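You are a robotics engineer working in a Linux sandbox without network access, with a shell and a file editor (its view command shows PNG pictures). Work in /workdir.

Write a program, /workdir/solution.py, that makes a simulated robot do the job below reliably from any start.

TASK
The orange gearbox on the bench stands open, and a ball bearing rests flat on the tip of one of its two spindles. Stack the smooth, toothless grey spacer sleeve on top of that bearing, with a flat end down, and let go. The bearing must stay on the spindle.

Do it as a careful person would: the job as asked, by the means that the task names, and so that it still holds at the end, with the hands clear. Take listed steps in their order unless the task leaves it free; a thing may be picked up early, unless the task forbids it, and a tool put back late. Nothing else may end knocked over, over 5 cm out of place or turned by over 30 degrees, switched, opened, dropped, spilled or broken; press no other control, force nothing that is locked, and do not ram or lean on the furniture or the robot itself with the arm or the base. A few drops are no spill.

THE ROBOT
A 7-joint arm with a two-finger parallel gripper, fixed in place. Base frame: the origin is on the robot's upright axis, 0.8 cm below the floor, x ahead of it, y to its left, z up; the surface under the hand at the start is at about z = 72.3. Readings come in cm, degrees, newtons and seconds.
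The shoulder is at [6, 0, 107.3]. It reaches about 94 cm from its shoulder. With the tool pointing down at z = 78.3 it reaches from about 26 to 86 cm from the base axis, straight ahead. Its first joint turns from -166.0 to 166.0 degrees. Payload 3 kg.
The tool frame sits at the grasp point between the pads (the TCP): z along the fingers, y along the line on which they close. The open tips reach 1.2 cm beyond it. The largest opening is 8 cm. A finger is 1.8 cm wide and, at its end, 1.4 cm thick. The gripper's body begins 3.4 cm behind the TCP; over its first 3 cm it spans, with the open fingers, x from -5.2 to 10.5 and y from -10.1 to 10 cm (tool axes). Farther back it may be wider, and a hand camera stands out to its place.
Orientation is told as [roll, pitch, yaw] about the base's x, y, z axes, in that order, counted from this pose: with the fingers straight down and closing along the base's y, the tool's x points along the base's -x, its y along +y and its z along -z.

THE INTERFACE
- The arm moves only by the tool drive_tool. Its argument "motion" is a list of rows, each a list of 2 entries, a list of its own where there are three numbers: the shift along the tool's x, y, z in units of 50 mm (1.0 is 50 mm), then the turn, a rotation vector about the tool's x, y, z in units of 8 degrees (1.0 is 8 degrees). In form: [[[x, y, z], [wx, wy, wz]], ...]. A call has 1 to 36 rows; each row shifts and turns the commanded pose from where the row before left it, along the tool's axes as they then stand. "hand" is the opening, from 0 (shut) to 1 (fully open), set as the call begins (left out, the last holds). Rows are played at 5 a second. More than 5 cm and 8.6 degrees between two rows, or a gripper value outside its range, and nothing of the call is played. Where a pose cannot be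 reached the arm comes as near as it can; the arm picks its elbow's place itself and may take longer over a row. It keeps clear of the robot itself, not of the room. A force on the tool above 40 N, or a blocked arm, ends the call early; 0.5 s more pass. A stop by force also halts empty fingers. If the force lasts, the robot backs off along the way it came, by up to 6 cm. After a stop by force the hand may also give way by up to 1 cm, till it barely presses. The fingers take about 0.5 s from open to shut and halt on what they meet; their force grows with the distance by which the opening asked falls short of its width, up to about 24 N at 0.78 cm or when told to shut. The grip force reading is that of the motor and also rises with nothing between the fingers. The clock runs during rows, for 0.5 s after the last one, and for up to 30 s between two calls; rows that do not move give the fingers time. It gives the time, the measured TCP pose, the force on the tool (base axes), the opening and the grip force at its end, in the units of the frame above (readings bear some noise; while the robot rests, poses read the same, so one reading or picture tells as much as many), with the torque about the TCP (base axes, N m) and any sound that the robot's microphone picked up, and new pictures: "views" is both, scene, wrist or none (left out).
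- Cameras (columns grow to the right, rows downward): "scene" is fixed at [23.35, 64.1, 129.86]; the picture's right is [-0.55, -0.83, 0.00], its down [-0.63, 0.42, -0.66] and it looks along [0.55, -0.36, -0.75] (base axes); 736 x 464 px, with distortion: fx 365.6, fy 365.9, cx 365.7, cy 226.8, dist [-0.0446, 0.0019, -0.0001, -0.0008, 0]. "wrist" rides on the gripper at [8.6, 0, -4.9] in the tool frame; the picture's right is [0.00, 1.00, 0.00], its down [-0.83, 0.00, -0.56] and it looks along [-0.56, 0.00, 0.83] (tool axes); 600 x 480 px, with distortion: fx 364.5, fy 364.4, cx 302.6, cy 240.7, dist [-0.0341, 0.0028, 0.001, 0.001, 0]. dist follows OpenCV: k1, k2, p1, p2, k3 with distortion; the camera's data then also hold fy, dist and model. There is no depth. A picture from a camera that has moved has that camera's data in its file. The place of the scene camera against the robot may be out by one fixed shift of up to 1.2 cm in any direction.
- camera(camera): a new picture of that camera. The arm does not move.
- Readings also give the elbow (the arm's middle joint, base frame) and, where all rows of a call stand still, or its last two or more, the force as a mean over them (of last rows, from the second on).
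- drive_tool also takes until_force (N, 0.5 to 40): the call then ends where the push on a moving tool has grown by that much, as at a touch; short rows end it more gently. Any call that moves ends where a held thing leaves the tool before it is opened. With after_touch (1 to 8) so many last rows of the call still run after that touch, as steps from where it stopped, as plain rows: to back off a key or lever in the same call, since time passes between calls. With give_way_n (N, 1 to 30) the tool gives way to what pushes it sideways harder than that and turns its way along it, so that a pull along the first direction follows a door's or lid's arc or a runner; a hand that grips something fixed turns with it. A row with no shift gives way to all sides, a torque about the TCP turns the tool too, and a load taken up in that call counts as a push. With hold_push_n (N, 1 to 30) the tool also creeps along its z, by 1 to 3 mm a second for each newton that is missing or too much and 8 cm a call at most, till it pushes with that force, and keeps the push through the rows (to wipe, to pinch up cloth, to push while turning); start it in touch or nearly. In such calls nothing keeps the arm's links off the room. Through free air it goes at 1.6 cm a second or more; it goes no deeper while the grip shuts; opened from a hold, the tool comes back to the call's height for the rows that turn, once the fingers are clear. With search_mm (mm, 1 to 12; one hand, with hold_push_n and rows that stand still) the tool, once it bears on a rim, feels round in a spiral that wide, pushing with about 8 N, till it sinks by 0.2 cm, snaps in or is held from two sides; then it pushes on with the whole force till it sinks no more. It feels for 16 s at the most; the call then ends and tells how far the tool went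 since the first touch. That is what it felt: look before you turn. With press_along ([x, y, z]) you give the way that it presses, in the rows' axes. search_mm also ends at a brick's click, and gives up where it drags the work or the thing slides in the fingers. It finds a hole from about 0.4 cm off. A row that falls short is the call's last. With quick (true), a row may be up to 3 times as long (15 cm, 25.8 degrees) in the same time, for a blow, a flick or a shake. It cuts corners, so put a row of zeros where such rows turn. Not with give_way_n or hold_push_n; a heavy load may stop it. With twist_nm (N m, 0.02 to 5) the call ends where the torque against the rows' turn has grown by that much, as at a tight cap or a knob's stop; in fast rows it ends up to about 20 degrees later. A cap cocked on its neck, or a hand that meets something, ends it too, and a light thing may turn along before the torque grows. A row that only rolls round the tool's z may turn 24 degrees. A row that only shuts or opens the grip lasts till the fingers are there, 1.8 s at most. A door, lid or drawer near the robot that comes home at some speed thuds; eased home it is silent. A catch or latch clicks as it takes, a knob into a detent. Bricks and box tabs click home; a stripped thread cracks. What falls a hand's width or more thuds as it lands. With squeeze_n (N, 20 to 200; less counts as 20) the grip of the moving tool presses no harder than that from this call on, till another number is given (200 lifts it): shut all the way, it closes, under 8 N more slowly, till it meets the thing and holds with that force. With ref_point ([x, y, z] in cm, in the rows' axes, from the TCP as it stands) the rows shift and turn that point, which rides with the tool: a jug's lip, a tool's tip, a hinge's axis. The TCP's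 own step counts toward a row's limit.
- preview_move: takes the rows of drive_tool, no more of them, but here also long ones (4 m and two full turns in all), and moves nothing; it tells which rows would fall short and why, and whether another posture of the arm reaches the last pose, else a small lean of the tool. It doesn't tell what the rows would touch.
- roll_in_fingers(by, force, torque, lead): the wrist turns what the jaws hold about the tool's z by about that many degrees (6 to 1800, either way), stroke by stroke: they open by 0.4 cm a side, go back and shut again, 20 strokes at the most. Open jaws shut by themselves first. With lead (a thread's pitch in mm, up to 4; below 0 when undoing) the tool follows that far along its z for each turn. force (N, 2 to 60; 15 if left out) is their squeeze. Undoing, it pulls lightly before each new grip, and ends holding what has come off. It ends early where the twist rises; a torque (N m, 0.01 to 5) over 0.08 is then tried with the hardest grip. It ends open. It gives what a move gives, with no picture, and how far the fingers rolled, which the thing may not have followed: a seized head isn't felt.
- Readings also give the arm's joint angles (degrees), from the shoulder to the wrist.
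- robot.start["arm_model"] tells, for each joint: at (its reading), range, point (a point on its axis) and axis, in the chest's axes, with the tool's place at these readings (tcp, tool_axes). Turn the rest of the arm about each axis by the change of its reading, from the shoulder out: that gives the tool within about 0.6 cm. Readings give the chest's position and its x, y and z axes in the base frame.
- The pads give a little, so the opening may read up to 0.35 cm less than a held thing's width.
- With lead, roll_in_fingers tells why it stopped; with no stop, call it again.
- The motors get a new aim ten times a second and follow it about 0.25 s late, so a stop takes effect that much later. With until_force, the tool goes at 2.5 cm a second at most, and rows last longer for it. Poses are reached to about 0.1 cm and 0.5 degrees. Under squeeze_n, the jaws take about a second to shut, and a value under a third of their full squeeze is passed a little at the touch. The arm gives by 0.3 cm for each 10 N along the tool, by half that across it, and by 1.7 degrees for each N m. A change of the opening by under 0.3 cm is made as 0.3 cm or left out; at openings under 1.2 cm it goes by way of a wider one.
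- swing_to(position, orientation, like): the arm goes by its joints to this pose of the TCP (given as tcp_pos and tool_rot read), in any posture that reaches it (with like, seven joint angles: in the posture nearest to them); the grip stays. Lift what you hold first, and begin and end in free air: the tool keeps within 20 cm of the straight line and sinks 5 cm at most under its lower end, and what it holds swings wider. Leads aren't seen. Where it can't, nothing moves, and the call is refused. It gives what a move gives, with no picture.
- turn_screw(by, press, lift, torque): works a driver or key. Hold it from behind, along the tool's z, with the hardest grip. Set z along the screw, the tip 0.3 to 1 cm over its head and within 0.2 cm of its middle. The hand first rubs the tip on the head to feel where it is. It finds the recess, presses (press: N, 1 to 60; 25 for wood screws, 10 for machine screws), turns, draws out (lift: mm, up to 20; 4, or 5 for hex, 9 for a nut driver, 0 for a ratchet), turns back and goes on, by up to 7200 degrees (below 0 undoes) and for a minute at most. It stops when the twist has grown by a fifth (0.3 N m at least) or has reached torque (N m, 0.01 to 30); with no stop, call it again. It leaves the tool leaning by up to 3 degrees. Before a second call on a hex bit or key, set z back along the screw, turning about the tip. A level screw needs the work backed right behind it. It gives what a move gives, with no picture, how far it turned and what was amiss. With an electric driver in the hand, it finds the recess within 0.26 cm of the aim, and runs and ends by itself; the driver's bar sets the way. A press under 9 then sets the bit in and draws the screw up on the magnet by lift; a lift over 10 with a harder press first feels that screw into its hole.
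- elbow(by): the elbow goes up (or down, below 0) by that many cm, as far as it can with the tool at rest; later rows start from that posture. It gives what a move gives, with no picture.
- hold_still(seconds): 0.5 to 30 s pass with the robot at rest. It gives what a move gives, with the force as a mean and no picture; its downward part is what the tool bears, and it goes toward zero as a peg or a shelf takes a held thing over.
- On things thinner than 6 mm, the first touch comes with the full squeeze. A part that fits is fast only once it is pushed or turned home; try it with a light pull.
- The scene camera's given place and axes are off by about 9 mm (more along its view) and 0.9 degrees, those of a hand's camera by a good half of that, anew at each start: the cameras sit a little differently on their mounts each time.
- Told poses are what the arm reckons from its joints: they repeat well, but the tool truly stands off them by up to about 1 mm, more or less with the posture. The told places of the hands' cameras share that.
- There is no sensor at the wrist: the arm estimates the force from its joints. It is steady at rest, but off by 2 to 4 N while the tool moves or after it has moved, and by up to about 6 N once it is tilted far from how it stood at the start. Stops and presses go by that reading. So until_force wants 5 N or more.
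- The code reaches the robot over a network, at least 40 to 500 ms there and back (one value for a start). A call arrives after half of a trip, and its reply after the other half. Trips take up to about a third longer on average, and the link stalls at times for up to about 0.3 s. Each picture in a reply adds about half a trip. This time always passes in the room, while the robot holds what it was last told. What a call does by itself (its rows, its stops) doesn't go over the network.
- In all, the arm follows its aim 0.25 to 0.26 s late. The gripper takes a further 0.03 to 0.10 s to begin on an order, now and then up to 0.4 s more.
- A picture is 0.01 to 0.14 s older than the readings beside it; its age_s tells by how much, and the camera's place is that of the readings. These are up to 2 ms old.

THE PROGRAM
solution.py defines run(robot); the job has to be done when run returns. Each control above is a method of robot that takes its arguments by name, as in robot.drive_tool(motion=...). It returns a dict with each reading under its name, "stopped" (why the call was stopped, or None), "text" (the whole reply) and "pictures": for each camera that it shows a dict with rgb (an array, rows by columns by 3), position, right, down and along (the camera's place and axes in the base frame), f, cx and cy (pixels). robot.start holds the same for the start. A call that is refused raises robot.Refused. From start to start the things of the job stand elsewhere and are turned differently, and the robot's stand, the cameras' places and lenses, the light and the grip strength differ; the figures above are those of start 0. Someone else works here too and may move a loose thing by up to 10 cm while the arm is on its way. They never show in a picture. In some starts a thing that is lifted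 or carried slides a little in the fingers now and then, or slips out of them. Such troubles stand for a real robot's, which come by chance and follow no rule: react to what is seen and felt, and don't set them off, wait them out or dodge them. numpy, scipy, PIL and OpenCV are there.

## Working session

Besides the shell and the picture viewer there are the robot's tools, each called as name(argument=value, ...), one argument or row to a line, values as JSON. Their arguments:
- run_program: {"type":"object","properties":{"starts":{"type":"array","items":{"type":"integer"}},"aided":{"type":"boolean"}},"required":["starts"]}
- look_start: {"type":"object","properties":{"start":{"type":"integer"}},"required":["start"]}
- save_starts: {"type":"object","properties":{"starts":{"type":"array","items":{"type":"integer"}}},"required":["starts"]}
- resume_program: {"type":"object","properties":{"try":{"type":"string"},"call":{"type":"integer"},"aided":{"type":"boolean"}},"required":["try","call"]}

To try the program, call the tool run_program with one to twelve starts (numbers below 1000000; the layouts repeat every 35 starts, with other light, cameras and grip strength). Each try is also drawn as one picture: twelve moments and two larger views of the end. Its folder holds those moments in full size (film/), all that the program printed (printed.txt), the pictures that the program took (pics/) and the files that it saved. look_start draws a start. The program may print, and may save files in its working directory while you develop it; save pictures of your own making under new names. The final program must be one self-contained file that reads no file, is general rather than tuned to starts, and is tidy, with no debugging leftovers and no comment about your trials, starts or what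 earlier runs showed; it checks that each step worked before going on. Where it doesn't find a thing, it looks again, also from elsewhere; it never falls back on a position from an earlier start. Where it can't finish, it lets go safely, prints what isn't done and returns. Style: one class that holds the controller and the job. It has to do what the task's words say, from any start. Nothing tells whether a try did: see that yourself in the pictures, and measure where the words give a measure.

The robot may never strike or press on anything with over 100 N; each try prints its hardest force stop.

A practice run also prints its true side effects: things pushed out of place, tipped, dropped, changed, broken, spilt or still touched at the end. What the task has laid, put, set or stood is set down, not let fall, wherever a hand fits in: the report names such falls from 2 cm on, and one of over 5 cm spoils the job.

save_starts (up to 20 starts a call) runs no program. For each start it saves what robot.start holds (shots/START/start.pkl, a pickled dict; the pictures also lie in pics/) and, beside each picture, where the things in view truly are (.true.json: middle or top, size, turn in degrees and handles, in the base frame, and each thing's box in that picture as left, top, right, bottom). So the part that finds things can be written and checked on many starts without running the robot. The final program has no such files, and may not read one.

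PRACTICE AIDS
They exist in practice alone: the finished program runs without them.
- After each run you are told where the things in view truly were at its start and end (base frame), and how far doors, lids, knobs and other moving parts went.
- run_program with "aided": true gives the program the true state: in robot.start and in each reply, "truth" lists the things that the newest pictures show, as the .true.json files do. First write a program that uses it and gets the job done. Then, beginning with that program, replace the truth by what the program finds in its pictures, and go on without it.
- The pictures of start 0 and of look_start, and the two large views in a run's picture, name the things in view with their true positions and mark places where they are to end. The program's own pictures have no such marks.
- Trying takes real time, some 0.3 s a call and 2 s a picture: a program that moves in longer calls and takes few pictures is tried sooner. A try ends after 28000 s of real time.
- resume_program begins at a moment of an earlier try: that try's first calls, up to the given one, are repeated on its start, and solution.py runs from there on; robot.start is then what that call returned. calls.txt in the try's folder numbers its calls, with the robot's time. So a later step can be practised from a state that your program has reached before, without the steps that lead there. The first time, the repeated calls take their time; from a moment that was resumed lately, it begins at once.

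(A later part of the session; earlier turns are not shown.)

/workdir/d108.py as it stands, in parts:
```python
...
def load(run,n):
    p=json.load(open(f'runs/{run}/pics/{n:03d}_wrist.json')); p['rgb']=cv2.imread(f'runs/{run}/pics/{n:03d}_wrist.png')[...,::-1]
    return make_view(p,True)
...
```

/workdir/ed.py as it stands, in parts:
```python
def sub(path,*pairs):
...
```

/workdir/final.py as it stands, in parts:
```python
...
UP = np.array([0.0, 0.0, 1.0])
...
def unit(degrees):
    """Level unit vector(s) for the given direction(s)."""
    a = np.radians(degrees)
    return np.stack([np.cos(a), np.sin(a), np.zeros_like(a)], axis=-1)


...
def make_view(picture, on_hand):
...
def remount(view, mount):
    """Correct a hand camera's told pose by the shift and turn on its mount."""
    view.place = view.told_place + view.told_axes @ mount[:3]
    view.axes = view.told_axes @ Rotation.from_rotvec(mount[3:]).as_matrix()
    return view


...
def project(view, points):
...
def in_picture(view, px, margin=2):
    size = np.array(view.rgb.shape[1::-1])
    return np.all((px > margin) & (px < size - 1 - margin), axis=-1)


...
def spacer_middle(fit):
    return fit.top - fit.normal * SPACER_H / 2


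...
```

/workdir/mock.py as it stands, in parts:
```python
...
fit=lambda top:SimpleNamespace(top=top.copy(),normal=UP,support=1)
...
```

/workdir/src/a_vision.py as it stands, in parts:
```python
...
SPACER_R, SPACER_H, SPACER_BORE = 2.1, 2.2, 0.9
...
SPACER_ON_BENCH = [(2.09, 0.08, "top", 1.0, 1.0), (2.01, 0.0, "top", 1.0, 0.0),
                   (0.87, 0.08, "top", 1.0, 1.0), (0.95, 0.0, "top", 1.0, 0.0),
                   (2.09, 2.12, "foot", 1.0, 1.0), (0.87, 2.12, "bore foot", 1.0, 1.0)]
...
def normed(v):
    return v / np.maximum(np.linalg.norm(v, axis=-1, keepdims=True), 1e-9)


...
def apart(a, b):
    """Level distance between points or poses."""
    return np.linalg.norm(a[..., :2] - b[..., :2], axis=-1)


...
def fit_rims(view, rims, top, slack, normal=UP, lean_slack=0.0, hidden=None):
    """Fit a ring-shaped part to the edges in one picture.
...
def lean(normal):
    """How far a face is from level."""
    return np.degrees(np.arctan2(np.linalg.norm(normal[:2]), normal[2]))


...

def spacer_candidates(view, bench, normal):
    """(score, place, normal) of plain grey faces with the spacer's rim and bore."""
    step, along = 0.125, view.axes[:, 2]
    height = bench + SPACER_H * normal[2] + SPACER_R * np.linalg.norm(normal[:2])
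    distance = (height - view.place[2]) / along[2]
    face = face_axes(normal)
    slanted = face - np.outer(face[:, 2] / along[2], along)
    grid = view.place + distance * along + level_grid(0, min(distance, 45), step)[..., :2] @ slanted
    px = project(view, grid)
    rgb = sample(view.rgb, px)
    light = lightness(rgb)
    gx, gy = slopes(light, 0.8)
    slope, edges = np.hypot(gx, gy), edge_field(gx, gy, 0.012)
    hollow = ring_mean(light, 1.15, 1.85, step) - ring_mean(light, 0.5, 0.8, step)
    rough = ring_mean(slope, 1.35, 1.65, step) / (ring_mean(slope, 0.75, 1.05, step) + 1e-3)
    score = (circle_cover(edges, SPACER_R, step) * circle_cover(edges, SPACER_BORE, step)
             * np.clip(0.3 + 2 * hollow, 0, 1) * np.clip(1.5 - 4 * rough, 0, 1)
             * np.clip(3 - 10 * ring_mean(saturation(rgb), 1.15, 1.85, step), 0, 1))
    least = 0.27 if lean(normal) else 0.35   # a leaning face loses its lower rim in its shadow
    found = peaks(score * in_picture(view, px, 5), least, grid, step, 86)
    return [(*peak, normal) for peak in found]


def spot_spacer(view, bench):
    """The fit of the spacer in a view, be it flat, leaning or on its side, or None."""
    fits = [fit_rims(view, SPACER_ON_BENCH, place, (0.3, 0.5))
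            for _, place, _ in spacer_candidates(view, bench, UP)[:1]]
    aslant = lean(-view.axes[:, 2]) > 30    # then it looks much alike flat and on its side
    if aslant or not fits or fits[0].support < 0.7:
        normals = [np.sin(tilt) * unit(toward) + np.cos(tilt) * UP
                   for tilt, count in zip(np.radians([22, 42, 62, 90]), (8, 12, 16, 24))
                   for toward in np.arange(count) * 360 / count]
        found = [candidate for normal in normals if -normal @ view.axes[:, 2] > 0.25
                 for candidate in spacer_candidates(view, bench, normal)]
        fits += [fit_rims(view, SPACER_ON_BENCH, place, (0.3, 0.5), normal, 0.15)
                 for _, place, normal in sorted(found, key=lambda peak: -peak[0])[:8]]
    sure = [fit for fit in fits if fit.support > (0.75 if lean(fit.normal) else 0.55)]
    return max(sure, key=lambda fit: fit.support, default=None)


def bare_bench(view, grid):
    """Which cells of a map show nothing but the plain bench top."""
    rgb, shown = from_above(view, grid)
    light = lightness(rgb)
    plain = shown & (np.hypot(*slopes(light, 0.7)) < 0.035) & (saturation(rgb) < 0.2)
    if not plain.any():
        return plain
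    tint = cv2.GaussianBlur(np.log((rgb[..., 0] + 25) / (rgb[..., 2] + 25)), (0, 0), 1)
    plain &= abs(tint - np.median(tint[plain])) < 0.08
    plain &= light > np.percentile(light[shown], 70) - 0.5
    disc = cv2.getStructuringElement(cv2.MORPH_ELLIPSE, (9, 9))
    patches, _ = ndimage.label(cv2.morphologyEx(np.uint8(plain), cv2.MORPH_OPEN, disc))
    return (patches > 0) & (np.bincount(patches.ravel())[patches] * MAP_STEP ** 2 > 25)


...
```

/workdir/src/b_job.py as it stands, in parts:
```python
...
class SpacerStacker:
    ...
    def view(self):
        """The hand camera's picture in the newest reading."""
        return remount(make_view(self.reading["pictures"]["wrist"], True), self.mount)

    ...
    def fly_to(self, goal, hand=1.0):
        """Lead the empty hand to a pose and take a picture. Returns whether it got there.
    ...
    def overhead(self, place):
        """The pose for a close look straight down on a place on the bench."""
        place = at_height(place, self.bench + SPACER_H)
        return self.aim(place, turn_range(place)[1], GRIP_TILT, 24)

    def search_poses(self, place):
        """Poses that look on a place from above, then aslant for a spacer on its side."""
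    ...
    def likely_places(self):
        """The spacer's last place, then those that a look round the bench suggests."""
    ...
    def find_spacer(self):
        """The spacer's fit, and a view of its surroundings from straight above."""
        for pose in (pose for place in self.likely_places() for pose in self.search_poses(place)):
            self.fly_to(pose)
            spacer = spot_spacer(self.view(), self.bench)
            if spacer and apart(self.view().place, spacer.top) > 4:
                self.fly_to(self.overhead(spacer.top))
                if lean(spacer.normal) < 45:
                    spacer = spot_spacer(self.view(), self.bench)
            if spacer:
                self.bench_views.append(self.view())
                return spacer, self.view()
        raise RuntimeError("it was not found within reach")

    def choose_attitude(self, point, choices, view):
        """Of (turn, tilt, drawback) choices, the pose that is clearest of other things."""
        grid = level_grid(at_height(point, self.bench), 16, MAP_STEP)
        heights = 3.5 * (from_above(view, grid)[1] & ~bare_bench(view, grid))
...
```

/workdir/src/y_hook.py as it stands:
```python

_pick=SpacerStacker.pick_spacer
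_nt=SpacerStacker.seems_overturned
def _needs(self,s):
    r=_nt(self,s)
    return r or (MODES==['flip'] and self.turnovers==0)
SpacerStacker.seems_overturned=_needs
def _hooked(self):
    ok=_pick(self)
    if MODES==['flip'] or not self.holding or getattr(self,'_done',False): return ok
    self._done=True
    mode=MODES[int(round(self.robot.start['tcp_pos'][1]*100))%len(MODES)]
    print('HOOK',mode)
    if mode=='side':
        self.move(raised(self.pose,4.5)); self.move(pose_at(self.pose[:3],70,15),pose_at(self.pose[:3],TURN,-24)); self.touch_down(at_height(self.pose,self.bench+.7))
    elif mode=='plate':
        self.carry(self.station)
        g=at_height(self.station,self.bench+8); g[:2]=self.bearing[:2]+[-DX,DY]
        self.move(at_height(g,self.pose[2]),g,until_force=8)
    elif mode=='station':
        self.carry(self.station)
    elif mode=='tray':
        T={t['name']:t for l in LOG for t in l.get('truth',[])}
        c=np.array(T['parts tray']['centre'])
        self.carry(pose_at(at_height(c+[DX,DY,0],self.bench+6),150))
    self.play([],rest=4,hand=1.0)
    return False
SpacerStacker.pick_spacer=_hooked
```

View /tmp/a.png

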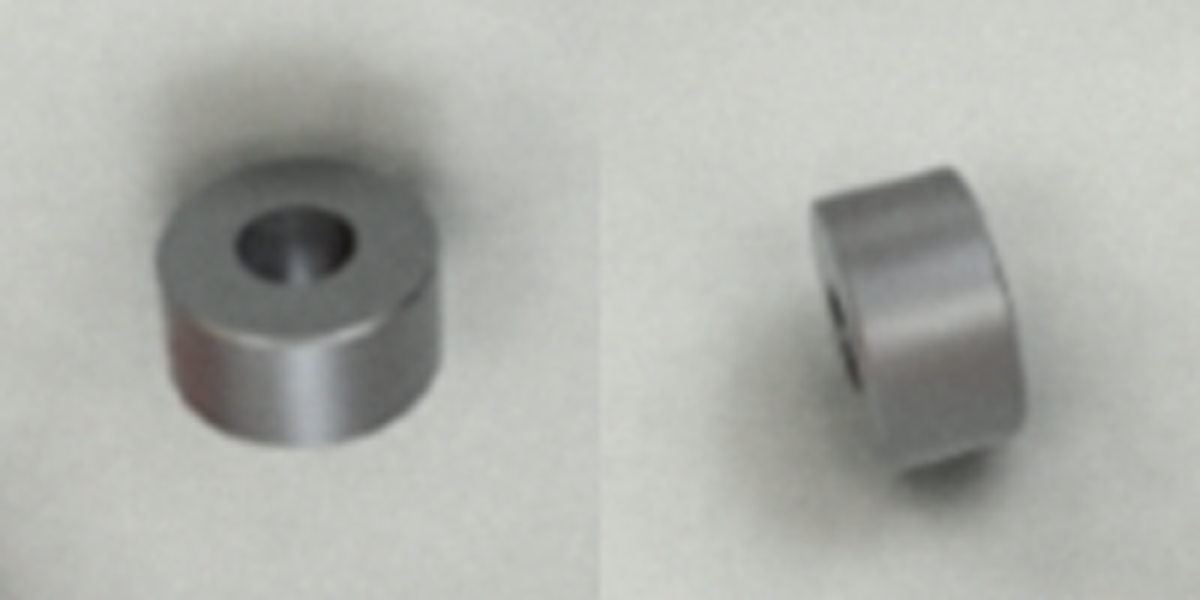

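```bash
cd /workdir; ls; grep -n "spot_spacer" *.py src/*.py | grep -v -E "^(final|solution)"; cat ed.py; cat build.sh; cat hook.sh
```

```text
after.sh
atstat.py
build.sh
collect.py
d108.py
drops.py
ed.py
explore1.py
final.py
hk.sh
hook.sh
ik.py
ikdata.pkl
inhand.py
joints.py
m108.py
margins.py
mock.py
mont.py
mounts.pkl
ov.py
pics
pics.py
post.py
runs
s2.py
shots
show.py
solution.py
src
start0
summ.py
t1.py
t10.py
t11.py
t12.py
t13.py
t14.py
t15.py
t16.py
t17.py
t18.py
t19.py
t2.py
t3.py
t4.py
t5.py
t6.py
t7.py
t8.py
t9.py
tt.py
vis.py
vis2.py
when.py
xbase.py
mock.py:49:S.spot_spacer=_spot
t17.py:9:f=spot_spacer(v,bench); point=at_height(f.top,bench+2)
t6.py:7:    v=remount(make_view(l['pictures']['wrist'],True),l['mount']); t0=time.time(); f=spot_spacer(v,bench)
src/a_vision.py:454:def spot_spacer(view, bench):
src/b_job.py:259:                spacer = spot_spacer(self.view(), self.bench)
src/b_job.py:267:            spacer = spot_spacer(self.view(), self.bench)
src/b_job.py:271:                    spacer = spot_spacer(self.view(), self.bench)
def sub(path,*pairs):
    p='/workdir/src/'+path; s=open(p).read()
    for a,b in zip(pairs[::2],pairs[1::2]):
        if isinstance(a,tuple):
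            i=s.index(a[0]); j=s.index(a[1],i); s=s[:i]+b+s[j:]
        else:
            assert s.count(a)==1,(s.count(a),a); s=s.replace(a,b)
    open(p,'w').write(s)
#!/bin/bash
cd /workdir; cat src/a_vision.py src/b_job.py > final.py
if [ "$1" = dev ]; then cat final.py src/z_dev.py > solution.py; else cp final.py solution.py; fi
python3 -c "import solution" && wc -l solution.py
#!/bin/bash
cd /workdir; ./build.sh dev; echo "$1" >> solution.py; cat src/y_hook.py >> solution.py
```

```bash
cd /workdir && cp solution.py /workdir/v027.py && python3 - <<'E'
from ed import sub
sub('a_vision.py',
'''def spot_spacer(view, bench):
    """The fit of the spacer in a view, be it flat, leaning or on its side, or None."""''',
'''def spacer_fits(view, bench):
    """The ways in which the spacer fits a view, flat, leaning or on its side; the best first."""''',
'''    return max(sure, key=lambda fit: fit.support, default=None)''',
'''    return sorted(sure, key=lambda fit: -fit.support)''')
sub('b_job.py',
'''                spacer = spot_spacer(self.view(), self.bench)
                if spacer:
                    yield spacer.top
''','''                for spacer in spacer_fits(self.view(), self.bench)[:1]:
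                    yield spacer.top
''',
('''        """The spacer's fit, and a view of its surroundings from straight above."""''','''        raise RuntimeError("it was not found within reach")'''),
'''        """The spacer's fit, and a view of its surroundings from straight above.

        It lies on its side if a face shows aslant but none from above.
        """
        for pose in (pose for place in self.likely_places() for pose in self.search_poses(place)):
            self.fly_to(pose)
            fits = spacer_fits(self.view(), self.bench)
            if fits and apart(self.view().place, fits[0].top) > 4:
                place = fits[0].top
                lying = [fit for fit in fits if lean(fit.normal) > 45 and apart(fit.top, place) < 3]
                self.fly_to(self.overhead(place))
                fits = spacer_fits(self.view(), self.bench) or lying
            if fits:
                self.bench_views.append(self.view())
                return fits[0], self.view()
''')
E
sed -n 30,55p mock.py; cat src/z_dev.py; cat src/y_hook.py
```

```text
            p=p+R@np.array(d)*5; R=R@Rotation.from_rotvec(np.array(w)*8,degrees=True).as_matrix()
            s.q,e=s.a.solve(s.q,p,R,n=4)
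            if e>.3: s.q,e=s.a.solve(s.q,p,R,n=12)
            j5=max(j5,abs(s.q[4]))
            if e>.5: text='out of reach'; s.ev.append('short:'+names[-1]); break
            if s.held and 'carry' in names and W.drops and 8<apart(p,W.B)-6 and W.rng.random()<.08:
                W.drops-=1; s.held=False; s.gap=0; stopped='the held thing left the tool'; W.spacer=at_height(p,W.bench+2.2)+np.r_[W.rng.normal(0,1,2),0]; break
            if s.held and 'lower_onto_bearing' in names and k.get('until_force') and p[2]<W.B[2]+2: stopped='force'; break
        p,R,_=s.a.fk(s.q); c=R@s.cR; e=Rotation.from_matrix(R*[-1,1,-1]).as_euler('xyz',degrees=True)
        q=np.degrees(s.q); s.log.append((names[-1] if names else '',to_polar(np.r_[p,e]).round().astype(int).tolist(),q.round().astype(int).tolist(),text))
        if names and names[-1]=='lower_onto_bearing': s.final=q
        pic=dict(s.start['pictures']['wrist'],rgb=np.zeros((2,2,3)),position=p+R@s.cp,right=c[:,0],down=c[:,1],along=c[:,2])
        return dict(tcp_pos=p,tool_rot=e,finger_gap=s.gap,stopped=stopped,text=text,pictures={'wrist':pic},**{'joint angles':q})
fit=lambda top:SimpleNamespace(top=top.copy(),normal=UP,support=1)
S.bearing_candidates=lambda *a:[W.B]
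S.spacer_candidates=lambda *a:[(1,W.spacer,UP)]
def _spot(*a):
    if W.blind>0: W.blind-=1; return None
    return fit(W.spacer)
S.spot_spacer=_spot
S.fit_rims=lambda v,rims,top,*a,**k:fit(W.B if rims is BEARING else W.spacer if rims is SPACER_ON_BENCH else top)
S.solve_mount=lambda s:(np.zeros(6),W.B)
S.chamfer_glint=lambda *a:not(W.wild and W.rng.random()<.4)
S.spacer_is_at=lambda *a,**k:True
class Job(SpacerStacker):
    def pick_spacer(s):


import pickle, sys, traceback
_fit, _run, LOG, FITS = fit_rims, run, [], []
def _caller():
    names=[f.name for f in traceback.extract_stack() if f.name in SpacerStacker.__dict__ and f.name not in ('run','play')]
    return '/'.join(names[-2:])
def fit_rims(view, rims, top, slack, normal=UP, lean_slack=0.0, hidden=None):
    f=_fit(view,rims,top,slack,normal,lean_slack,hidden)
    key='ball' if rims is BEARING else 'spacer'
    t=[t for t in LOG[-1].get('truth',[]) if key in t['name']]
    e=(f.top-(.7 if key=='ball' else 1.1)*f.normal-t[0]['centre']).round(2).tolist()+[t[0]['tilt']] if t else None
    print('    fit',_caller(),key,'sup %.2f'%f.support,'moved',(f.top-top).round(2),'lean',np.degrees(f.normal[:2]).round(1),'ERR',e)
    FITS.append(dict(k=len(LOG)-1,who=_caller(),key=key,sup=f.support,moved=f.top-top,top=f.top,normal=f.normal,err=e))
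    return f
_at=spacer_is_at
def spacer_is_at(view, top, normal, across, along, hidden=None):
    ok=_at(view,top,normal,across,along,hidden); s=normed(top-view.place); m=FITS[-1]['moved']
    B=LOG[-1]['B']
    print('    AT',ok,'across %.3f along %.2f'%(np.linalg.norm(np.cross(m,s)),m@s),'e %.3f lean %.2f dz %.2f'%(apart(top-3.6*normal,B),lean(normal),top[2]-2.2-B[2]))
    return ok
_gl=chamfer_glint
def chamfer_glint(*a):
    g=_gl(*a); print('    GLINT %.2f'%g,FITS[-1]['err']); return g
class _R:
    def __init__(s,r): s.r=r; s.start=r.start; s.Refused=r.Refused; LOG.append(dict(r.start,tag='start'))
    def __getattr__(s,n):
        def call(**k):
            L=getattr(s.r,n)(**k); LOG.append(dict(L,tag=_caller(),args=k,mount=s.job.mount,B=s.job.bearing))
            if 'tcp_pos' in L: print(L['clock'],_caller(),len(k.get('motion',[])),L['tcp_pos'],L['tool_rot'],'F',L.get('mean force',L['force']),'gap',L['finger_gap'],(L['stopped'] or '')[:70],'SHORT' if 'out of reach' in L['text'] else '')
            return L
        return call
def run(robot):
    r=_R(robot); r.job=SpacerStacker(r)
    try: r.job.run()
    except Exception: traceback.print_exc(file=sys.stdout)
    pickle.dump(LOG,open('log.pkl','wb')); pickle.dump(FITS,open('fits.pkl','wb'))
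    print(' '*3000)

_pick=SpacerStacker.pick_spacer
_nt=SpacerStacker.seems_overturned
def _needs(self,s):
    r=_nt(self,s)
    return r or (MODES==['flip'] and self.turnovers==0)
SpacerStacker.seems_overturned=_needs
def _hooked(self):
    ok=_pick(self)
    if MODES==['flip'] or not self.holding or getattr(self,'_done',False): return ok
    self._done=True
    mode=MODES[int(round(self.robot.start['tcp_pos'][1]*100))%len(MODES)]
    print('HOOK',mode)
    if mode=='side':
        self.move(raised(self.pose,4.5)); self.move(pose_at(self.pose[:3],70,15),pose_at(self.pose[:3],TURN,-24)); self.touch_down(at_height(self.pose,self.bench+.7))
    elif mode=='plate':
        self.carry(self.station)
        g=at_height(self.station,self.bench+8); g[:2]=self.bearing[:2]+[-DX,DY]
        self.move(at_height(g,self.pose[2]),g,until_force=8)
    elif mode=='station':
        self.carry(self.station)
    elif mode=='tray':
        T={t['name']:t for l in LOG for t in l.get('truth',[])}
        c=np.array(T['parts tray']['centre'])
        self.carry(pose_at(at_height(c+[DX,DY,0],self.bench+6),150))
    self.play([],rest=4,hand=1.0)
    return False
SpacerStacker.pick_spacer=_hooked
```

```bash
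cd /workdir && sed -i 's/W.blind-=1; return None/W.blind-=1; return []/; s/    return fit(W.spacer)$/    return [fit(W.spacer)]/; s/S.spot_spacer=/S.spacer_fits=/' mock.py && ./build.sh && nproc && cat > t20.py <<'E'
import pickle,glob,os
os.environ['OMP_NUM_THREADS']='1'
from final import *
from multiprocessing import Pool
cv2.setNumThreads(1)
def one(f):
    try: L=pickle.load(open(f,'rb'))
    except Exception as e: return []
    out=[]
    for k,l in enumerate(L):
        if 'wrist' not in (l.get('pictures') or {}) or 'mount' not in l or l.get('B') is None: continue
        if not any(w in l['tag'] for w in('find_spacer','likely')): continue
        t=[t for t in l.get('truth',[]) if 'spacer' in t['name']]
        if not t or not 8<t[0]['tilt']<172: continue
        v=remount(make_view(l['pictures']['wrist'],True),l['mount']); bench=l['B'][2]-7.5
        c=np.array(t[0]['centre'])
        if not in_picture(v,project(v,c),20): continue
        fits=spacer_fits(v,bench)
        out.append(f"{f.split('/')[1]} {k} tilt {t[0]['tilt']} slant {lean(v.place-c):.0f} d {np.linalg.norm(v.place-c):.0f}: "+' '.join(f"[{lean(x.normal):.0f} {x.support:.2f} e{np.linalg.norm(spacer_middle(x)-c):.1f}]" for x in fits[:4]))
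    return out
if __name__=='__main__':
    with Pool(os.cpu_count()) as p:
        for o in p.imap(one,sorted(glob.glob('runs/0[12]*/log.pkl'))):
            for s in o: print(s)
E
timeout 570 python3 t20.py
```

```text
1021 solution.py
2
010_start1 100 tilt 153 slant 5 d 24: [27 0.98 e0.1] [27 0.98 e0.1] [27 0.98 e0.1] [27 0.98 e0.1]
010_start1 106 tilt 153 slant 3 d 24: [27 0.97 e0.1] [27 0.96 e0.1] [27 0.96 e0.1] [28 0.76 e1.0]
010_start1 112 tilt 153 slant 3 d 24: [27 0.97 e0.1] [27 0.96 e0.1] [27 0.96 e0.1] [27 0.96 e0.1]
010_start1 118 tilt 153 slant 3 d 24: [27 0.96 e0.1] [27 0.95 e0.1] [27 0.95 e0.1] [27 0.95 e0.1]
010_start1 124 tilt 153 slant 3 d 24: [27 0.97 e0.1] [27 0.97 e0.1] [27 0.97 e0.1] [27 0.97 e0.1]
010_start1 130 tilt 153 slant 3 d 24: [27 0.95 e0.1] [27 0.94 e0.1] [27 0.94 e0.1] [27 0.94 e0.1]
```

```bash
cd /workdir && ls runs/*/log.pkl | wc -l && sed -i "s/        if not any(w in l\['tag'\].*/        if l['finger_gap']<7.5 or 'fly_to' not in l['tag']: continue/" t20.py && timeout 570 python3 t20.py
```

```text
87
018_start24 25 tilt 92 slant 6 d 24: 
018_start24 27 tilt 92 slant 45 d 32: [91 0.86 e0.1]
018_start24 29 tilt 92 slant 8 d 24: 
018_start32 25 tilt 88 slant 5 d 24: 
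018_start32 27 tilt 88 slant 45 d 32: [90 0.88 e0.2] [90 0.88 e0.2] [27 0.82 e1.7]
018_start32 29 tilt 88 slant 6 d 24: 
019_start21 26 tilt 88 slant 7 d 24: 
019_start21 28 tilt 88 slant 43 d 31: 
019_start21 30 tilt 88 slant 45 d 32: [85 0.83 e0.5] [85 0.82 e0.5] [85 0.82 e0.4] [0 0.72 e1.5]
019_start21 32 tilt 88 slant 6 d 24: 
019_start21 34 tilt 88 slant 25 d 50: [67 0.86 e2.7]
019_start21 36 tilt 88 slant 8 d 24: 
019_start21 82 tilt 92 slant 6 d 24: 
019_start21 84 tilt 92 slant 44 d 31: 
019_start21 88 tilt 92 slant 45 d 32: [89 0.91 e0.2] [89 0.91 e0.2] [89 0.91 e0.2] [10 0.78 e1.5]
019_start21 90 tilt 92 slant 7 d 24: 
019_start22 43 tilt 88 slant 4 d 25: 
019_start22 45 tilt 88 slant 34 d 33: 
019_start22 47 tilt 88 slant 34 d 33: [91 0.94 e0.2]
019_start22 49 tilt 88 slant 2 d 25: 
019_start22 81 tilt 92 slant 4 d 25: 
019_start22 83 tilt 92 slant 34 d 33: [88 0.97 e0.1]
019_start22 85 tilt 92 slant 34 d 33: [91 0.98 e0.1] [91 0.98 e0.1] [40 0.85 e1.9]
019_start22 87 tilt 92 slant 1 d 25: 
019_start22 89 tilt 92 slant 18 d 49: [7 0.86 e18.5] [48 0.84 e19.4]
019_start22 91 tilt 92 slant 20 d 46: 
019_start22 97 tilt 92 slant 19 d 49: 
019_start22 99 tilt 92 slant 22 d 47: 
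022_start10 31 tilt 92 slant 19 d 27: 
022_start10 33 tilt 92 slant 51 d 38: 
022_start10 35 tilt 92 slant 36 d 30: [28 0.86 e1.8]
022_start10 38 tilt 92 slant 3 d 26: 
022_start10 40 tilt 92 slant 39 d 61: 
022_start10 42 tilt 92 slant 44 d 60: [93 0.94 e0.2] [93 0.94 e0.2]
022_start10 44 tilt 92 slant 2 d 26: 
022_start10 46 tilt 92 slant 45 d 34: 
022_start10 48 tilt 92 slant 46 d 35: [90 0.89 e0.2] [90 0.89 e0.2] [90 0.89 e0.2] [24 0.86 e1.6]
022_start10 51 tilt 92 slant 2 d 26: 
022_start10 60 tilt 92 slant 5 d 26: 
022_start10 62 tilt 92 slant 44 d 34: 
022_start10 64 tilt 92 slant 44 d 34: [91 0.86 e0.1] [90 0.86 e0.1] [91 0.85 e0.1] [26 0.84 e1.7]
022_start10 67 tilt 92 slant 2 d 26: 
022_start10 77 tilt 92 slant 5 d 26: 
022_start10 79 tilt 92 slant 44 d 34: 
022_start10 81 tilt 92 slant 44 d 34: [91 0.90 e0.2] [91 0.90 e0.2] [27 0.83 e1.7]
022_start10 84 tilt 92 slant 2 d 26: 
022_start10 93 tilt 92 slant 4 d 26: 
022_start10 95 tilt 92 slant 44 d 34: 
022_start10 97 tilt 92 slant 44 d 34: [91 0.90 e0.1] [91 0.90 e0.1] [27 0.88 e1.7]
022_start10 100 tilt 92 slant 2 d 26: 
022_start10 111 tilt 92 slant 5 d 26: 
022_start10 113 tilt 92 slant 44 d 34: 
022_start10 115 tilt 92 slant 44 d 34: [91 0.89 e0.2] [91 0.89 e0.2] [28 0.81 e1.7]
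022_start10 118 tilt 92 slant 2 d 26: 
022_start10 127 tilt 92 slant 4 d 26: 
022_start10 129 tilt 92 slant 44 d 34: 
022_start10 131 tilt 92 slant 44 d 34: [91 0.91 e0.1] [28 0.91 e1.7] [91 0.91 e0.1]
022_start10 134 tilt 92 slant 2 d 26: 
022_start10 144 tilt 92 slant 5 d 26: 
022_start10 146 tilt 92 slant 44 d 34: 
022_start10 148 tilt 92 slant 44 d 34: [91 0.89 e0.3] [91 0.89 e0.3] [91 0.89 e0.2] [26 0.82 e1.7]
022_start10 151 tilt 92 slant 2 d 26: 
022_start10 160 tilt 92 slant 5 d 26: 
022_start10 162 tilt 92 slant 44 d 34: 
022_start10 164 tilt 92 slant 44 d 34: [91 0.88 e0.2] [91 0.86 e0.2] [26 0.85 e1.7]
022_start10 167 tilt 92 slant 2 d 26: 
022_start10 176 tilt 92 slant 5 d 26: 
022_start10 178 tilt 92 slant 44 d 34: 
022_start10 180 tilt 92 slant 44 d 34: [91 0.92 e0.2] [91 0.92 e0.2] [28 0.86 e1.7]
022_start10 183 tilt 92 slant 2 d 26: 
022_start10 193 tilt 92 slant 5 d 26: 
022_start10 195 tilt 92 slant 44 d 34: 
022_start10 197 tilt 92 slant 44 d 34: [91 0.90 e0.1] [91 0.89 e0.1] [27 0.88 e1.6]
022_start10 200 tilt 92 slant 2 d 26: 
022_start10 209 tilt 92 slant 5 d 26: 
022_start10 211 tilt 92 slant 44 d 34: 
022_start10 213 tilt 92 slant 44 d 34: [91 0.91 e0.1] [91 0.91 e0.1] [27 0.85 e1.7]
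022_start10 216 tilt 92 slant 2 d 26: 
022_start10 226 tilt 92 slant 5 d 26: 
022_start10 228 tilt 92 slant 44 d 34: 
022_start10 230 tilt 92 slant 44 d 34: [91 0.90 e0.2] [91 0.88 e0.2] [26 0.84 e1.7]
022_start10 233 tilt 92 slant 2 d 26: 
022_start23 64 tilt 88 slant 5 d 24: 
022_start23 66 tilt 88 slant 44 d 32: [93 0.89 e0.2] [93 0.89 e0.2] [17 0.81 e1.6]
022_start23 68 tilt 88 slant 7 d 24: 
022_start3 25 tilt 138 slant 13 d 24: [43 0.96 e0.3] [18 0.79 e1.1] [18 0.79 e1.1] [16 0.78 e1.2]
022_start3 27 tilt 138 slant 7 d 24: [43 0.97 e0.2] [43 0.97 e0.2] [43 0.97 e0.2] [30 0.76 e1.3]
022_start30 65 tilt 92 slant 3 d 24: 
022_start30 67 tilt 92 slant 44 d 32: [89 0.91 e0.1] [89 0.90 e0.2] [38 0.86 e1.8] [38 0.86 e1.8]
022_start30 69 tilt 92 slant 6 d 24: 
023_start10 56 tilt 90 slant 5 d 26: 
023_start10 58 tilt 90 slant 44 d 34: [90 0.90 e0.2] [90 0.89 e0.2] [0 0.84 e2.2] [5 0.84 e1.6]
023_start10 60 tilt 90 slant 7 d 26: 
023_start3 33 tilt 88 slant 16 d 25: 
023_start3 35 tilt 88 slant 49 d 34: 
023_start3 37 tilt 88 slant 37 d 28: 
023_start3 39 tilt 88 slant 32 d 54: 
023_start3 41 tilt 88 slant 37 d 53: 
023_start3 47 tilt 88 slant 42 d 61: 
025_start36 53 tilt 92 slant 20 d 27: [71 0.76 e0.1]
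025_start36 55 tilt 92 slant 3 d 25: 
025_start36 61 tilt 92 slant 5 d 25: 
025_start36 63 tilt 92 slant 45 d 33: [90 0.91 e0.3] [89 0.90 e0.3] [24 0.85 e1.8] [24 0.84 e1.8]
025_start36 65 tilt 92 slant 3 d 25: 
025_start36 79 tilt 92 slant 5 d 25: 
025_start36 81 tilt 92 slant 45 d 33: 
025_start36 83 tilt 92 slant 45 d 33: [88 0.82 e0.2] [88 0.81 e0.2] [88 0.81 e0.2] [32 0.77 e2.1]
025_start36 85 tilt 92 slant 6 d 25: 
025_start36 128 tilt 90 slant 6 d 25: 
025_start36 130 tilt 90 slant 45 d 33: [90 0.84 e0.2] [90 0.84 e0.2] [20 0.78 e1.5]
025_start36 132 tilt 90 slant 8 d 25: 
025_start53 44 tilt 20 slant 17 d 26: [0 0.73 e0.5]
025_start53 46 tilt 20 slant 4 d 25: [0 0.85 e0.9]
026_start81 38 tilt 92 slant 12 d 25: 
026_start81 40 tilt 92 slant 41 d 32: 
026_start81 42 tilt 92 slant 40 d 31: [28 0.78 e1.6] [28 0.78 e1.6]
026_start81 44 tilt 92 slant 3 d 25: 
026_start81 46 tilt 92 slant 37 d 27: [87 0.94 e0.2] [87 0.94 e0.2] [35 0.80 e1.9]
026_start81 48 tilt 92 slant 5 d 25: 
026_start81 59 tilt 92 slant 3 d 25: 
026_start81 61 tilt 92 slant 43 d 33: 
026_start81 63 tilt 92 slant 44 d 33: [92 0.86 e0.1] [92 0.86 e0.1] [16 0.85 e1.5]
026_start81 65 tilt 92 slant 4 d 25: 
026_start81 113 tilt 90 slant 4 d 25: 
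026_start81 115 tilt 90 slant 44 d 33: [91 0.93 e0.2] [91 0.93 e0.2] [21 0.84 e1.7] [21 0.84 e1.7]
026_start81 117 tilt 90 slant 6 d 25: 
026_start83 83 tilt 88 slant 5 d 24: 
026_start83 85 tilt 88 slant 44 d 32: [93 0.94 e0.2] [93 0.94 e0.2] [25 0.83 e1.6]
026_start83 87 tilt 88 slant 7 d 24: 
```

```bash
cd /workdir && python3 - <<'E'
from ed import sub
sub('a_vision.py',
'''def spacer_candidates(view, bench, normal):''',
'''def face_height(bench, normal):
    """Height of the middle of the spacer's face when its lowest point is on the bench."""
    return bench + SPACER_H * max(normal[2], 0) + SPACER_R * np.linalg.norm(normal[:2])


def spacer_candidates(view, bench, normal):''',
'''    height = bench + SPACER_H * normal[2] + SPACER_R * np.linalg.norm(normal[:2])
    distance = (height - view.place[2]) / along[2]
''','''    distance = (face_height(bench, normal) - view.place[2]) / along[2]
''',
'''def spacer_fits(view, bench):''',
'''def mirrored_fit(view, bench, fit):
    """The fit with the face turned the other way from the line of sight, which looks alike."""
    sight = normed(fit.top - view.place)
    normal = 2 * (fit.normal @ sight) * sight - fit.normal
    top = view.place + sight * (face_height(bench, normal) - view.place[2]) / sight[2]
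    return fit_rims(view, SPACER_ON_BENCH, top, (0.3, 0.5), normal, 0.15)


def spacer_fits(view, bench):''',
'''    aslant = lean(-view.axes[:, 2]) > 30    # then it looks much alike flat and on its side
''','''    aslant = lean(-view.axes[:, 2]) > 30
''',
'''    sure = [fit for fit in fits if''','''    if aslant and fits:
        fits.append(mirrored_fit(view, bench, max(fits, key=lambda fit: fit.support)))
    sure = [fit for fit in fits if''')
E
./build.sh; sed -i "s/        if not in_picture(v,project(v,c),20): continue/        if not in_picture(v,project(v,c),20) or lean(v.place-c)<10: continue/; s/fits\[:4\]/fits[:6]/" t20.py; timeout 570 python3 t20.py | grep -v "022_start10 [12][0-9][0-9]"
```

```text
1035 solution.py
018_start24 27 tilt 92 slant 45 d 32: [31 0.90 e1.7] [91 0.86 e0.1]
018_start32 27 tilt 88 slant 45 d 32: [90 0.88 e0.2] [90 0.88 e0.2] [27 0.82 e1.7] [27 0.82 e1.7]
019_start21 28 tilt 88 slant 43 d 31: 
019_start21 30 tilt 88 slant 45 d 32: [85 0.83 e0.5] [85 0.82 e0.5] [85 0.82 e0.4] [0 0.72 e1.5]
019_start21 34 tilt 88 slant 25 d 50: [67 0.86 e2.7]
019_start21 84 tilt 92 slant 44 d 31: 
019_start21 88 tilt 92 slant 45 d 32: [89 0.91 e0.2] [89 0.91 e0.2] [89 0.91 e0.2] [10 0.78 e1.5] [10 0.78 e1.5] [10 0.78 e1.5]
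019_start22 45 tilt 88 slant 34 d 33: 
019_start22 47 tilt 88 slant 34 d 33: [91 0.94 e0.2] [27 0.84 e1.8]
019_start22 83 tilt 92 slant 34 d 33: [88 0.97 e0.1] [59 0.88 e2.0]
019_start22 85 tilt 92 slant 34 d 33: [91 0.98 e0.1] [91 0.98 e0.1] [40 0.85 e1.9] [40 0.84 e2.0]
019_start22 89 tilt 92 slant 18 d 49: [7 0.86 e18.5] [48 0.84 e19.4]
019_start22 91 tilt 92 slant 20 d 46: 
019_start22 97 tilt 92 slant 19 d 49: 
019_start22 99 tilt 92 slant 22 d 47: 
022_start10 31 tilt 92 slant 19 d 27: 
022_start10 33 tilt 92 slant 51 d 38: 
022_start10 35 tilt 92 slant 36 d 30: [28 0.86 e1.8] [92 0.86 e0.0]
022_start10 40 tilt 92 slant 39 d 61: 
022_start10 42 tilt 92 slant 44 d 60: [93 0.94 e0.2] [93 0.94 e0.2] [34 0.89 e2.2]
022_start10 46 tilt 92 slant 45 d 34: [64 0.77 e11.4]
022_start10 48 tilt 92 slant 46 d 35: [90 0.89 e0.2] [90 0.89 e0.2] [90 0.89 e0.2] [24 0.86 e1.6] [24 0.84 e1.6] [24 0.84 e1.6]
022_start10 62 tilt 92 slant 44 d 34: 
022_start10 64 tilt 92 slant 44 d 34: [91 0.86 e0.1] [90 0.86 e0.1] [91 0.85 e0.1] [26 0.84 e1.7] [26 0.84 e1.7]
022_start10 79 tilt 92 slant 44 d 34: 
022_start10 81 tilt 92 slant 44 d 34: [91 0.90 e0.2] [91 0.90 e0.2] [27 0.83 e1.7] [27 0.83 e1.7]
022_start10 95 tilt 92 slant 44 d 34: [66 0.78 e11.6]
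022_start10 97 tilt 92 slant 44 d 34: [91 0.90 e0.1] [91 0.90 e0.1] [27 0.88 e1.7] [27 0.88 e1.7]
022_start23 66 tilt 88 slant 44 d 32: [93 0.89 e0.2] [93 0.89 e0.2] [17 0.81 e1.6] [17 0.81 e1.6]
022_start3 25 tilt 138 slant 13 d 24: [43 0.96 e0.3] [18 0.79 e1.1] [18 0.79 e1.1] [16 0.78 e1.2] [0 0.67 e1.6]
022_start30 67 tilt 92 slant 44 d 32: [89 0.91 e0.1] [89 0.90 e0.2] [38 0.86 e1.8] [38 0.86 e1.8] [38 0.86 e1.8]
023_start10 58 tilt 90 slant 44 d 34: [90 0.90 e0.2] [90 0.89 e0.2] [0 0.84 e2.2] [5 0.84 e1.6] [5 0.84 e1.6]
023_start3 33 tilt 88 slant 16 d 25: 
023_start3 35 tilt 88 slant 49 d 34: 
023_start3 37 tilt 88 slant 37 d 28: 
023_start3 39 tilt 88 slant 32 d 54: 
023_start3 41 tilt 88 slant 37 d 53: 
023_start3 47 tilt 88 slant 42 d 61: 
025_start36 53 tilt 92 slant 20 d 27: [71 0.76 e0.1]
025_start36 63 tilt 92 slant 45 d 33: [90 0.91 e0.3] [89 0.90 e0.3] [24 0.85 e1.8] [24 0.84 e1.8] [24 0.84 e1.8]
025_start36 81 tilt 92 slant 45 d 33: 
025_start36 83 tilt 92 slant 45 d 33: [88 0.82 e0.2] [88 0.81 e0.2] [88 0.81 e0.2] [32 0.77 e2.1] [32 0.77 e2.2] [33 0.76 e2.4]
025_start36 130 tilt 90 slant 45 d 33: [90 0.84 e0.2] [90 0.84 e0.2] [20 0.78 e1.5] [20 0.77 e1.6]
025_start53 44 tilt 20 slant 17 d 26: [0 0.73 e0.5]
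026_start81 38 tilt 92 slant 12 d 25: 
026_start81 40 tilt 92 slant 41 d 32: 
026_start81 42 tilt 92 slant 40 d 31: [91 0.84 e0.1] [28 0.78 e1.6] [28 0.78 e1.6]
026_start81 46 tilt 92 slant 37 d 27: [87 0.94 e0.2] [87 0.94 e0.2] [35 0.80 e1.9]
026_start81 61 tilt 92 slant 43 d 33: 
026_start81 63 tilt 92 slant 44 d 33: [92 0.86 e0.1] [92 0.86 e0.1] [16 0.85 e1.5] [16 0.85 e1.5]
026_start81 115 tilt 90 slant 44 d 33: [91 0.93 e0.2] [91 0.93 e0.2] [21 0.84 e1.7] [21 0.84 e1.7] [21 0.84 e1.7]
026_start83 85 tilt 88 slant 44 d 32: [93 0.94 e0.2] [93 0.94 e0.2] [25 0.83 e1.6] [25 0.83 e1.6]
```

```bash
cd /workdir && cat > t21.py <<'E'
import pickle,glob,os
os.environ['OMP_NUM_THREADS']='1'
from final import *
from multiprocessing import Pool
cv2.setNumThreads(1)
RIMS=[SPACER_ON_BENCH[0],SPACER_ON_BENCH[4]]
def one(f):
    L=pickle.load(open(f,'rb')); out=[]; prev=None; rng=np.random.default_rng(0); n=0
    for k,l in enumerate(L):
        if 'wrist' not in (l.get('pictures') or {}) or 'mount' not in l or l.get('B') is None: continue
        if l['finger_gap']<7.5 or 'fly_to' not in l['tag']: continue
        t=[t for t in l.get('truth',[]) if 'spacer' in t['name']]
        if not t or not 80<t[0]['tilt']<100 or n>3: continue
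        v=remount(make_view(l['pictures']['wrist'],True),l['mount']); bench=l['B'][2]-7.5
        c=np.array(t[0]['centre'])
        if not in_picture(v,project(v,c),20): continue
        if lean(v.place-c)>10:
            prev=[x for x in spacer_fits(v,bench) if lean(x.normal)>45][:1]
        elif prev:
            n+=1
            x=prev[0]; prev=None
            r=[fit_rims(v,R,x.top,(0.3,0.3),x.normal,0.05) for R in (SPACER_ON_BENCH,RIMS)]
            s=f"{f.split('/')[1]} {k} e{np.linalg.norm(spacer_middle(x)-c):.1f} TRUE "+' '.join(f"{y.support:.2f} e{np.linalg.norm(spacer_middle(y)-c):.1f}" for y in r)+' | '
            for o in l['truth']:
                if any(w in o['name'] for w in('gear','pulley','coupling','pinion','ball')) and in_picture(v,project(v,np.array(o['centre'])),40):
                    sup=[]
                    for a in rng.uniform(0,360,4):
                        sup.append([fit_rims(v,R,np.array(o['centre'])+UP+rng.normal(0,.5,3),(0.3,0.3),unit(a),0.05).support for R in (SPACER_ON_BENCH,RIMS)])
                    s+=f"{o['name'][-6:]} {np.max(sup,0).round(2)} "
            out.append(s)
    return out
if __name__=='__main__':
    with Pool(os.cpu_count()) as p:
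        for o in p.imap(one,sorted(glob.glob('runs/0[12]*/log.pkl'))):
            for s in o: print(s)
    for f in sorted(glob.glob('runs/0[12]*/fits.pkl')):
        r=[(round(x['sup'],2)) for x in pickle.load(open(f,'rb')) if 'refit' in x['who'] and lean(x['normal'])>45]
        if r: print(f,np.array(r))
E
timeout 570 python3 t21.py
```

```text
018_start24 29 e0.1 TRUE 0.80 e0.2 0.89 e0.6 | pinion [0.66 0.68] r gear [0.68 0.75] 
018_start32 29 e0.2 TRUE 0.81 e1.2 0.86 e0.4 | 
019_start21 32 e0.5 TRUE 0.75 e0.6 0.71 e0.5 | r gear [0.61 0.64] 
019_start21 36 e2.7 TRUE 0.66 e2.6 0.61 e2.8 | r gear [0.56 0.52] 
019_start21 90 e0.2 TRUE 0.88 e0.3 0.93 e0.3 | r gear [0.61 0.71] 
019_start22 49 e0.2 TRUE 0.74 e0.8 0.89 e0.8 | pinion [0.68 0.68] 
019_start22 87 e0.1 TRUE 0.75 e0.9 0.96 e0.7 | pinion [0.62 0.56] 
022_start10 38 e0.0 TRUE 0.81 e0.4 0.93 e0.6 | earing [0.61 0.64] r gear [0.69 0.76] pinion [0.7  0.57] pulley [0.68 0.68] 
022_start10 44 e0.2 TRUE 0.76 e0.4 0.79 e0.7 | earing [0.69 0.79] r gear [0.66 0.82] pinion [0.64 0.71] pulley [0.59 0.56] 
022_start10 51 e0.2 TRUE 0.76 e0.7 0.96 e0.8 | earing [0.57 0.61] r gear [0.6  0.64] pinion [0.6  0.68] pulley [0.44 0.65] 
022_start10 67 e0.1 TRUE 0.56 e0.8 0.82 e0.6 | earing [0.55 0.71] r gear [0.69 0.75] pinion [0.62 0.71] pulley [0.56 0.54] 
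022_start23 68 e0.2 TRUE 0.81 e0.7 0.93 e0.9 | pinion [0.3  0.48] r gear [0.6  0.64] 
022_start30 69 e0.1 TRUE 0.83 e0.4 0.89 e0.3 | pinion [0.66 0.82] 
023_start10 60 e0.2 TRUE 0.74 e0.1 0.76 e0.1 | r gear [0.66 0.71] pulley [0.39 0.5 ] 
025_start36 55 e0.1 TRUE 0.66 e1.1 0.64 e0.7 | earing [0.62 0.72] 
025_start36 65 e0.3 TRUE 0.95 e0.3 0.96 e0.7 | earing [0.69 0.68] 
025_start36 85 e0.2 TRUE 0.88 e1.0 0.79 e0.2 | pinion [0.62 0.68] 
025_start36 132 e0.2 TRUE 0.81 e0.3 0.82 e0.1 | r gear [0.74 0.82] pulley [0.54 0.52] 
026_start81 44 e0.1 TRUE 0.97 e0.7 0.96 e1.1 | r gear [0.68 0.79] pulley [0.64 0.36] upling [0.49 0.5 ] 
026_start81 48 e0.2 TRUE 0.77 e0.3 0.86 e0.1 | r gear [0.56 0.75] pulley [0.34 0.46] upling [0.45 0.61] 
026_start81 65 e0.1 TRUE 0.92 e0.6 0.89 e1.2 | r gear [0.58 0.57] pulley [0.58 0.54] upling [0.49 0.61] 
026_start81 117 e0.2 TRUE 0.86 e0.3 0.82 e0.8 | pulley [0.43 0.54] r gear [0.6 0.5] upling [0.38 0.62] 
026_start83 87 e0.2 TRUE 0.73 e1.9 0.82 e1.1 | 
runs/018_start24/fits.pkl [0.72]
runs/018_start32/fits.pkl [0.73]
runs/019_start21/fits.pkl [0.48 0.68]
runs/019_start22/fits.pkl [0.91]
runs/022_start10/fits.pkl [0.73 0.82 0.74 0.82 0.73 0.8  0.74 0.76 0.8  0.73 0.82 0.75]
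runs/022_start23/fits.pkl [0.72]
runs/022_start30/fits.pkl [0.74]
runs/023_start10/fits.pkl [0.75]
runs/025_start36/fits.pkl [0.43 0.55 0.68 0.72]
runs/026_start81/fits.pkl [0.82 0.76 0.8 ]
runs/026_start83/fits.pkl [0.7]
```

```bash
cd /workdir && python3 - <<'E'
from ed import sub
sub('a_vision.py',
('''    if aslant and fits:
''','''def bare_bench'''),
'''    fits = well_supported(fits)
    return well_supported(fits + [mirrored_fit(view, bench, fit) for fit in fits[:1] if aslant])


''',
'''def spacer_fits(view, bench):''',
'''def well_supported(fits):
    """The fits that can be trusted, best first. One that was free to lean needs more support."""
    sure = [fit for fit in fits if fit.support > (0.75 if lean(fit.normal) else 0.55)]
    return sorted(sure, key=lambda fit: -fit.support)


def spacer_fits(view, bench):''',
'''flat, leaning or on its side; the best first."""''','''be it flat, leaning or on its side."""''')
E
./build.sh; sed -n '/^def face_height/,/^def bare_bench/p' solution.py; cat >> d108.py <<'E'
E
python3 - <<'E'
from d108 import *
for n in (88,91,93): print(n,[(round(lean(f.normal)),round(f.support,2),spacer_middle(f).round(1)) for f in spacer_fits(load('027_start108',n),71.9)])
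E
timeout 500 python3 t20.py | grep -v -E ": $" | cut -c1-130| grep -E "e[0-9][0-9]\.|start10 35|start81 42"
```

```text
1039 solution.py
def face_height(bench, normal):
    """Height of the middle of the spacer's face when its lowest point is on the bench."""
    return bench + SPACER_H * max(normal[2], 0) + SPACER_R * np.linalg.norm(normal[:2])


def spacer_candidates(view, bench, normal):
    """(score, place, normal) of plain grey faces with the spacer's rim and bore."""
    step, along = 0.125, view.axes[:, 2]
    distance = (face_height(bench, normal) - view.place[2]) / along[2]
    face = face_axes(normal)
    slanted = face - np.outer(face[:, 2] / along[2], along)
    grid = view.place + distance * along + level_grid(0, min(distance, 45), step)[..., :2] @ slanted
    px = project(view, grid)
    rgb = sample(view.rgb, px)
    light = lightness(rgb)
    gx, gy = slopes(light, 0.8)
    slope, edges = np.hypot(gx, gy), edge_field(gx, gy, 0.012)
    hollow = ring_mean(light, 1.15, 1.85, step) - ring_mean(light, 0.5, 0.8, step)
    rough = ring_mean(slope, 1.35, 1.65, step) / (ring_mean(slope, 0.75, 1.05, step) + 1e-3)
    score = (circle_cover(edges, SPACER_R, step) * circle_cover(edges, SPACER_BORE, step)
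             * np.clip(0.3 + 2 * hollow, 0, 1) * np.clip(1.5 - 4 * rough, 0, 1)
             * np.clip(3 - 10 * ring_mean(saturation(rgb), 1.15, 1.85, step), 0, 1))
    least = 0.27 if lean(normal) else 0.35   # a leaning face loses its lower rim in its shadow
    found = peaks(score * in_picture(view, px, 5), least, grid, step, 86)
    return [(*peak, normal) for peak in found]


def mirrored_fit(view, bench, fit):
    """The fit with the face turned the other way from the line of sight, which looks alike."""
    sight = normed(fit.top - view.place)
    normal = 2 * (fit.normal @ sight) * sight - fit.normal
    top = view.place + sight * (face_height(bench, normal) - view.place[2]) / sight[2]
    return fit_rims(view, SPACER_ON_BENCH, top, (0.3, 0.5), normal, 0.15)


def well_supported(fits):
    """The fits that can be trusted, best first. One that was free to lean needs more support."""
    sure = [fit for fit in fits if fit.support > (0.75 if lean(fit.normal) else 0.55)]
    return sorted(sure, key=lambda fit: -fit.support)


def spacer_fits(view, bench):
    """The ways in which the spacer fits a view, be it flat, leaning or on its side."""
    fits = [fit_rims(view, SPACER_ON_BENCH, place, (0.3, 0.5))
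            for _, place, _ in spacer_candidates(view, bench, UP)[:1]]
    aslant = lean(-view.axes[:, 2]) > 30
    if aslant or not fits or fits[0].support < 0.7:
        normals = [np.sin(tilt) * unit(toward) + np.cos(tilt) * UP
                   for tilt, count in zip(np.radians([22, 42, 62, 90]), (8, 12, 16, 24))
                   for toward in np.arange(count) * 360 / count]
        found = [candidate for normal in normals if -normal @ view.axes[:, 2] > 0.25
                 for candidate in spacer_candidates(view, bench, normal)]
        fits += [fit_rims(view, SPACER_ON_BENCH, place, (0.3, 0.5), normal, 0.15)
                 for _, place, normal in sorted(found, key=lambda peak: -peak[0])[:8]]
    fits = well_supported(fits)
    return well_supported(fits + [mirrored_fit(view, bench, fit) for fit in fits[:1] if aslant])


def bare_bench(view, grid):
88 []
91 [(8, np.float64(0.92), array([43.8, 13.9, 72.3])), (92, np.float64(0.91), array([43.8, 14.6, 73.9])), (92, np.float64(0.91), array([43.8, 14.6, 73.9])), (92, np.float64(0.91), array([43.8, 14.6, 73.9])), (0, np.float64(0.8), array([43.6, 13.9, 72.6]))]
93 []
019_start22 89 tilt 92 slant 18 d 49: [7 0.86 e18.5] [48 0.84 e19.4]
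022_start10 35 tilt 92 slant 36 d 30: [28 0.86 e1.8] [92 0.86 e0.0]
026_start81 42 tilt 92 slant 40 d 31: [91 0.84 e0.1] [28 0.78 e1.6] [28 0.78 e1.6]
```

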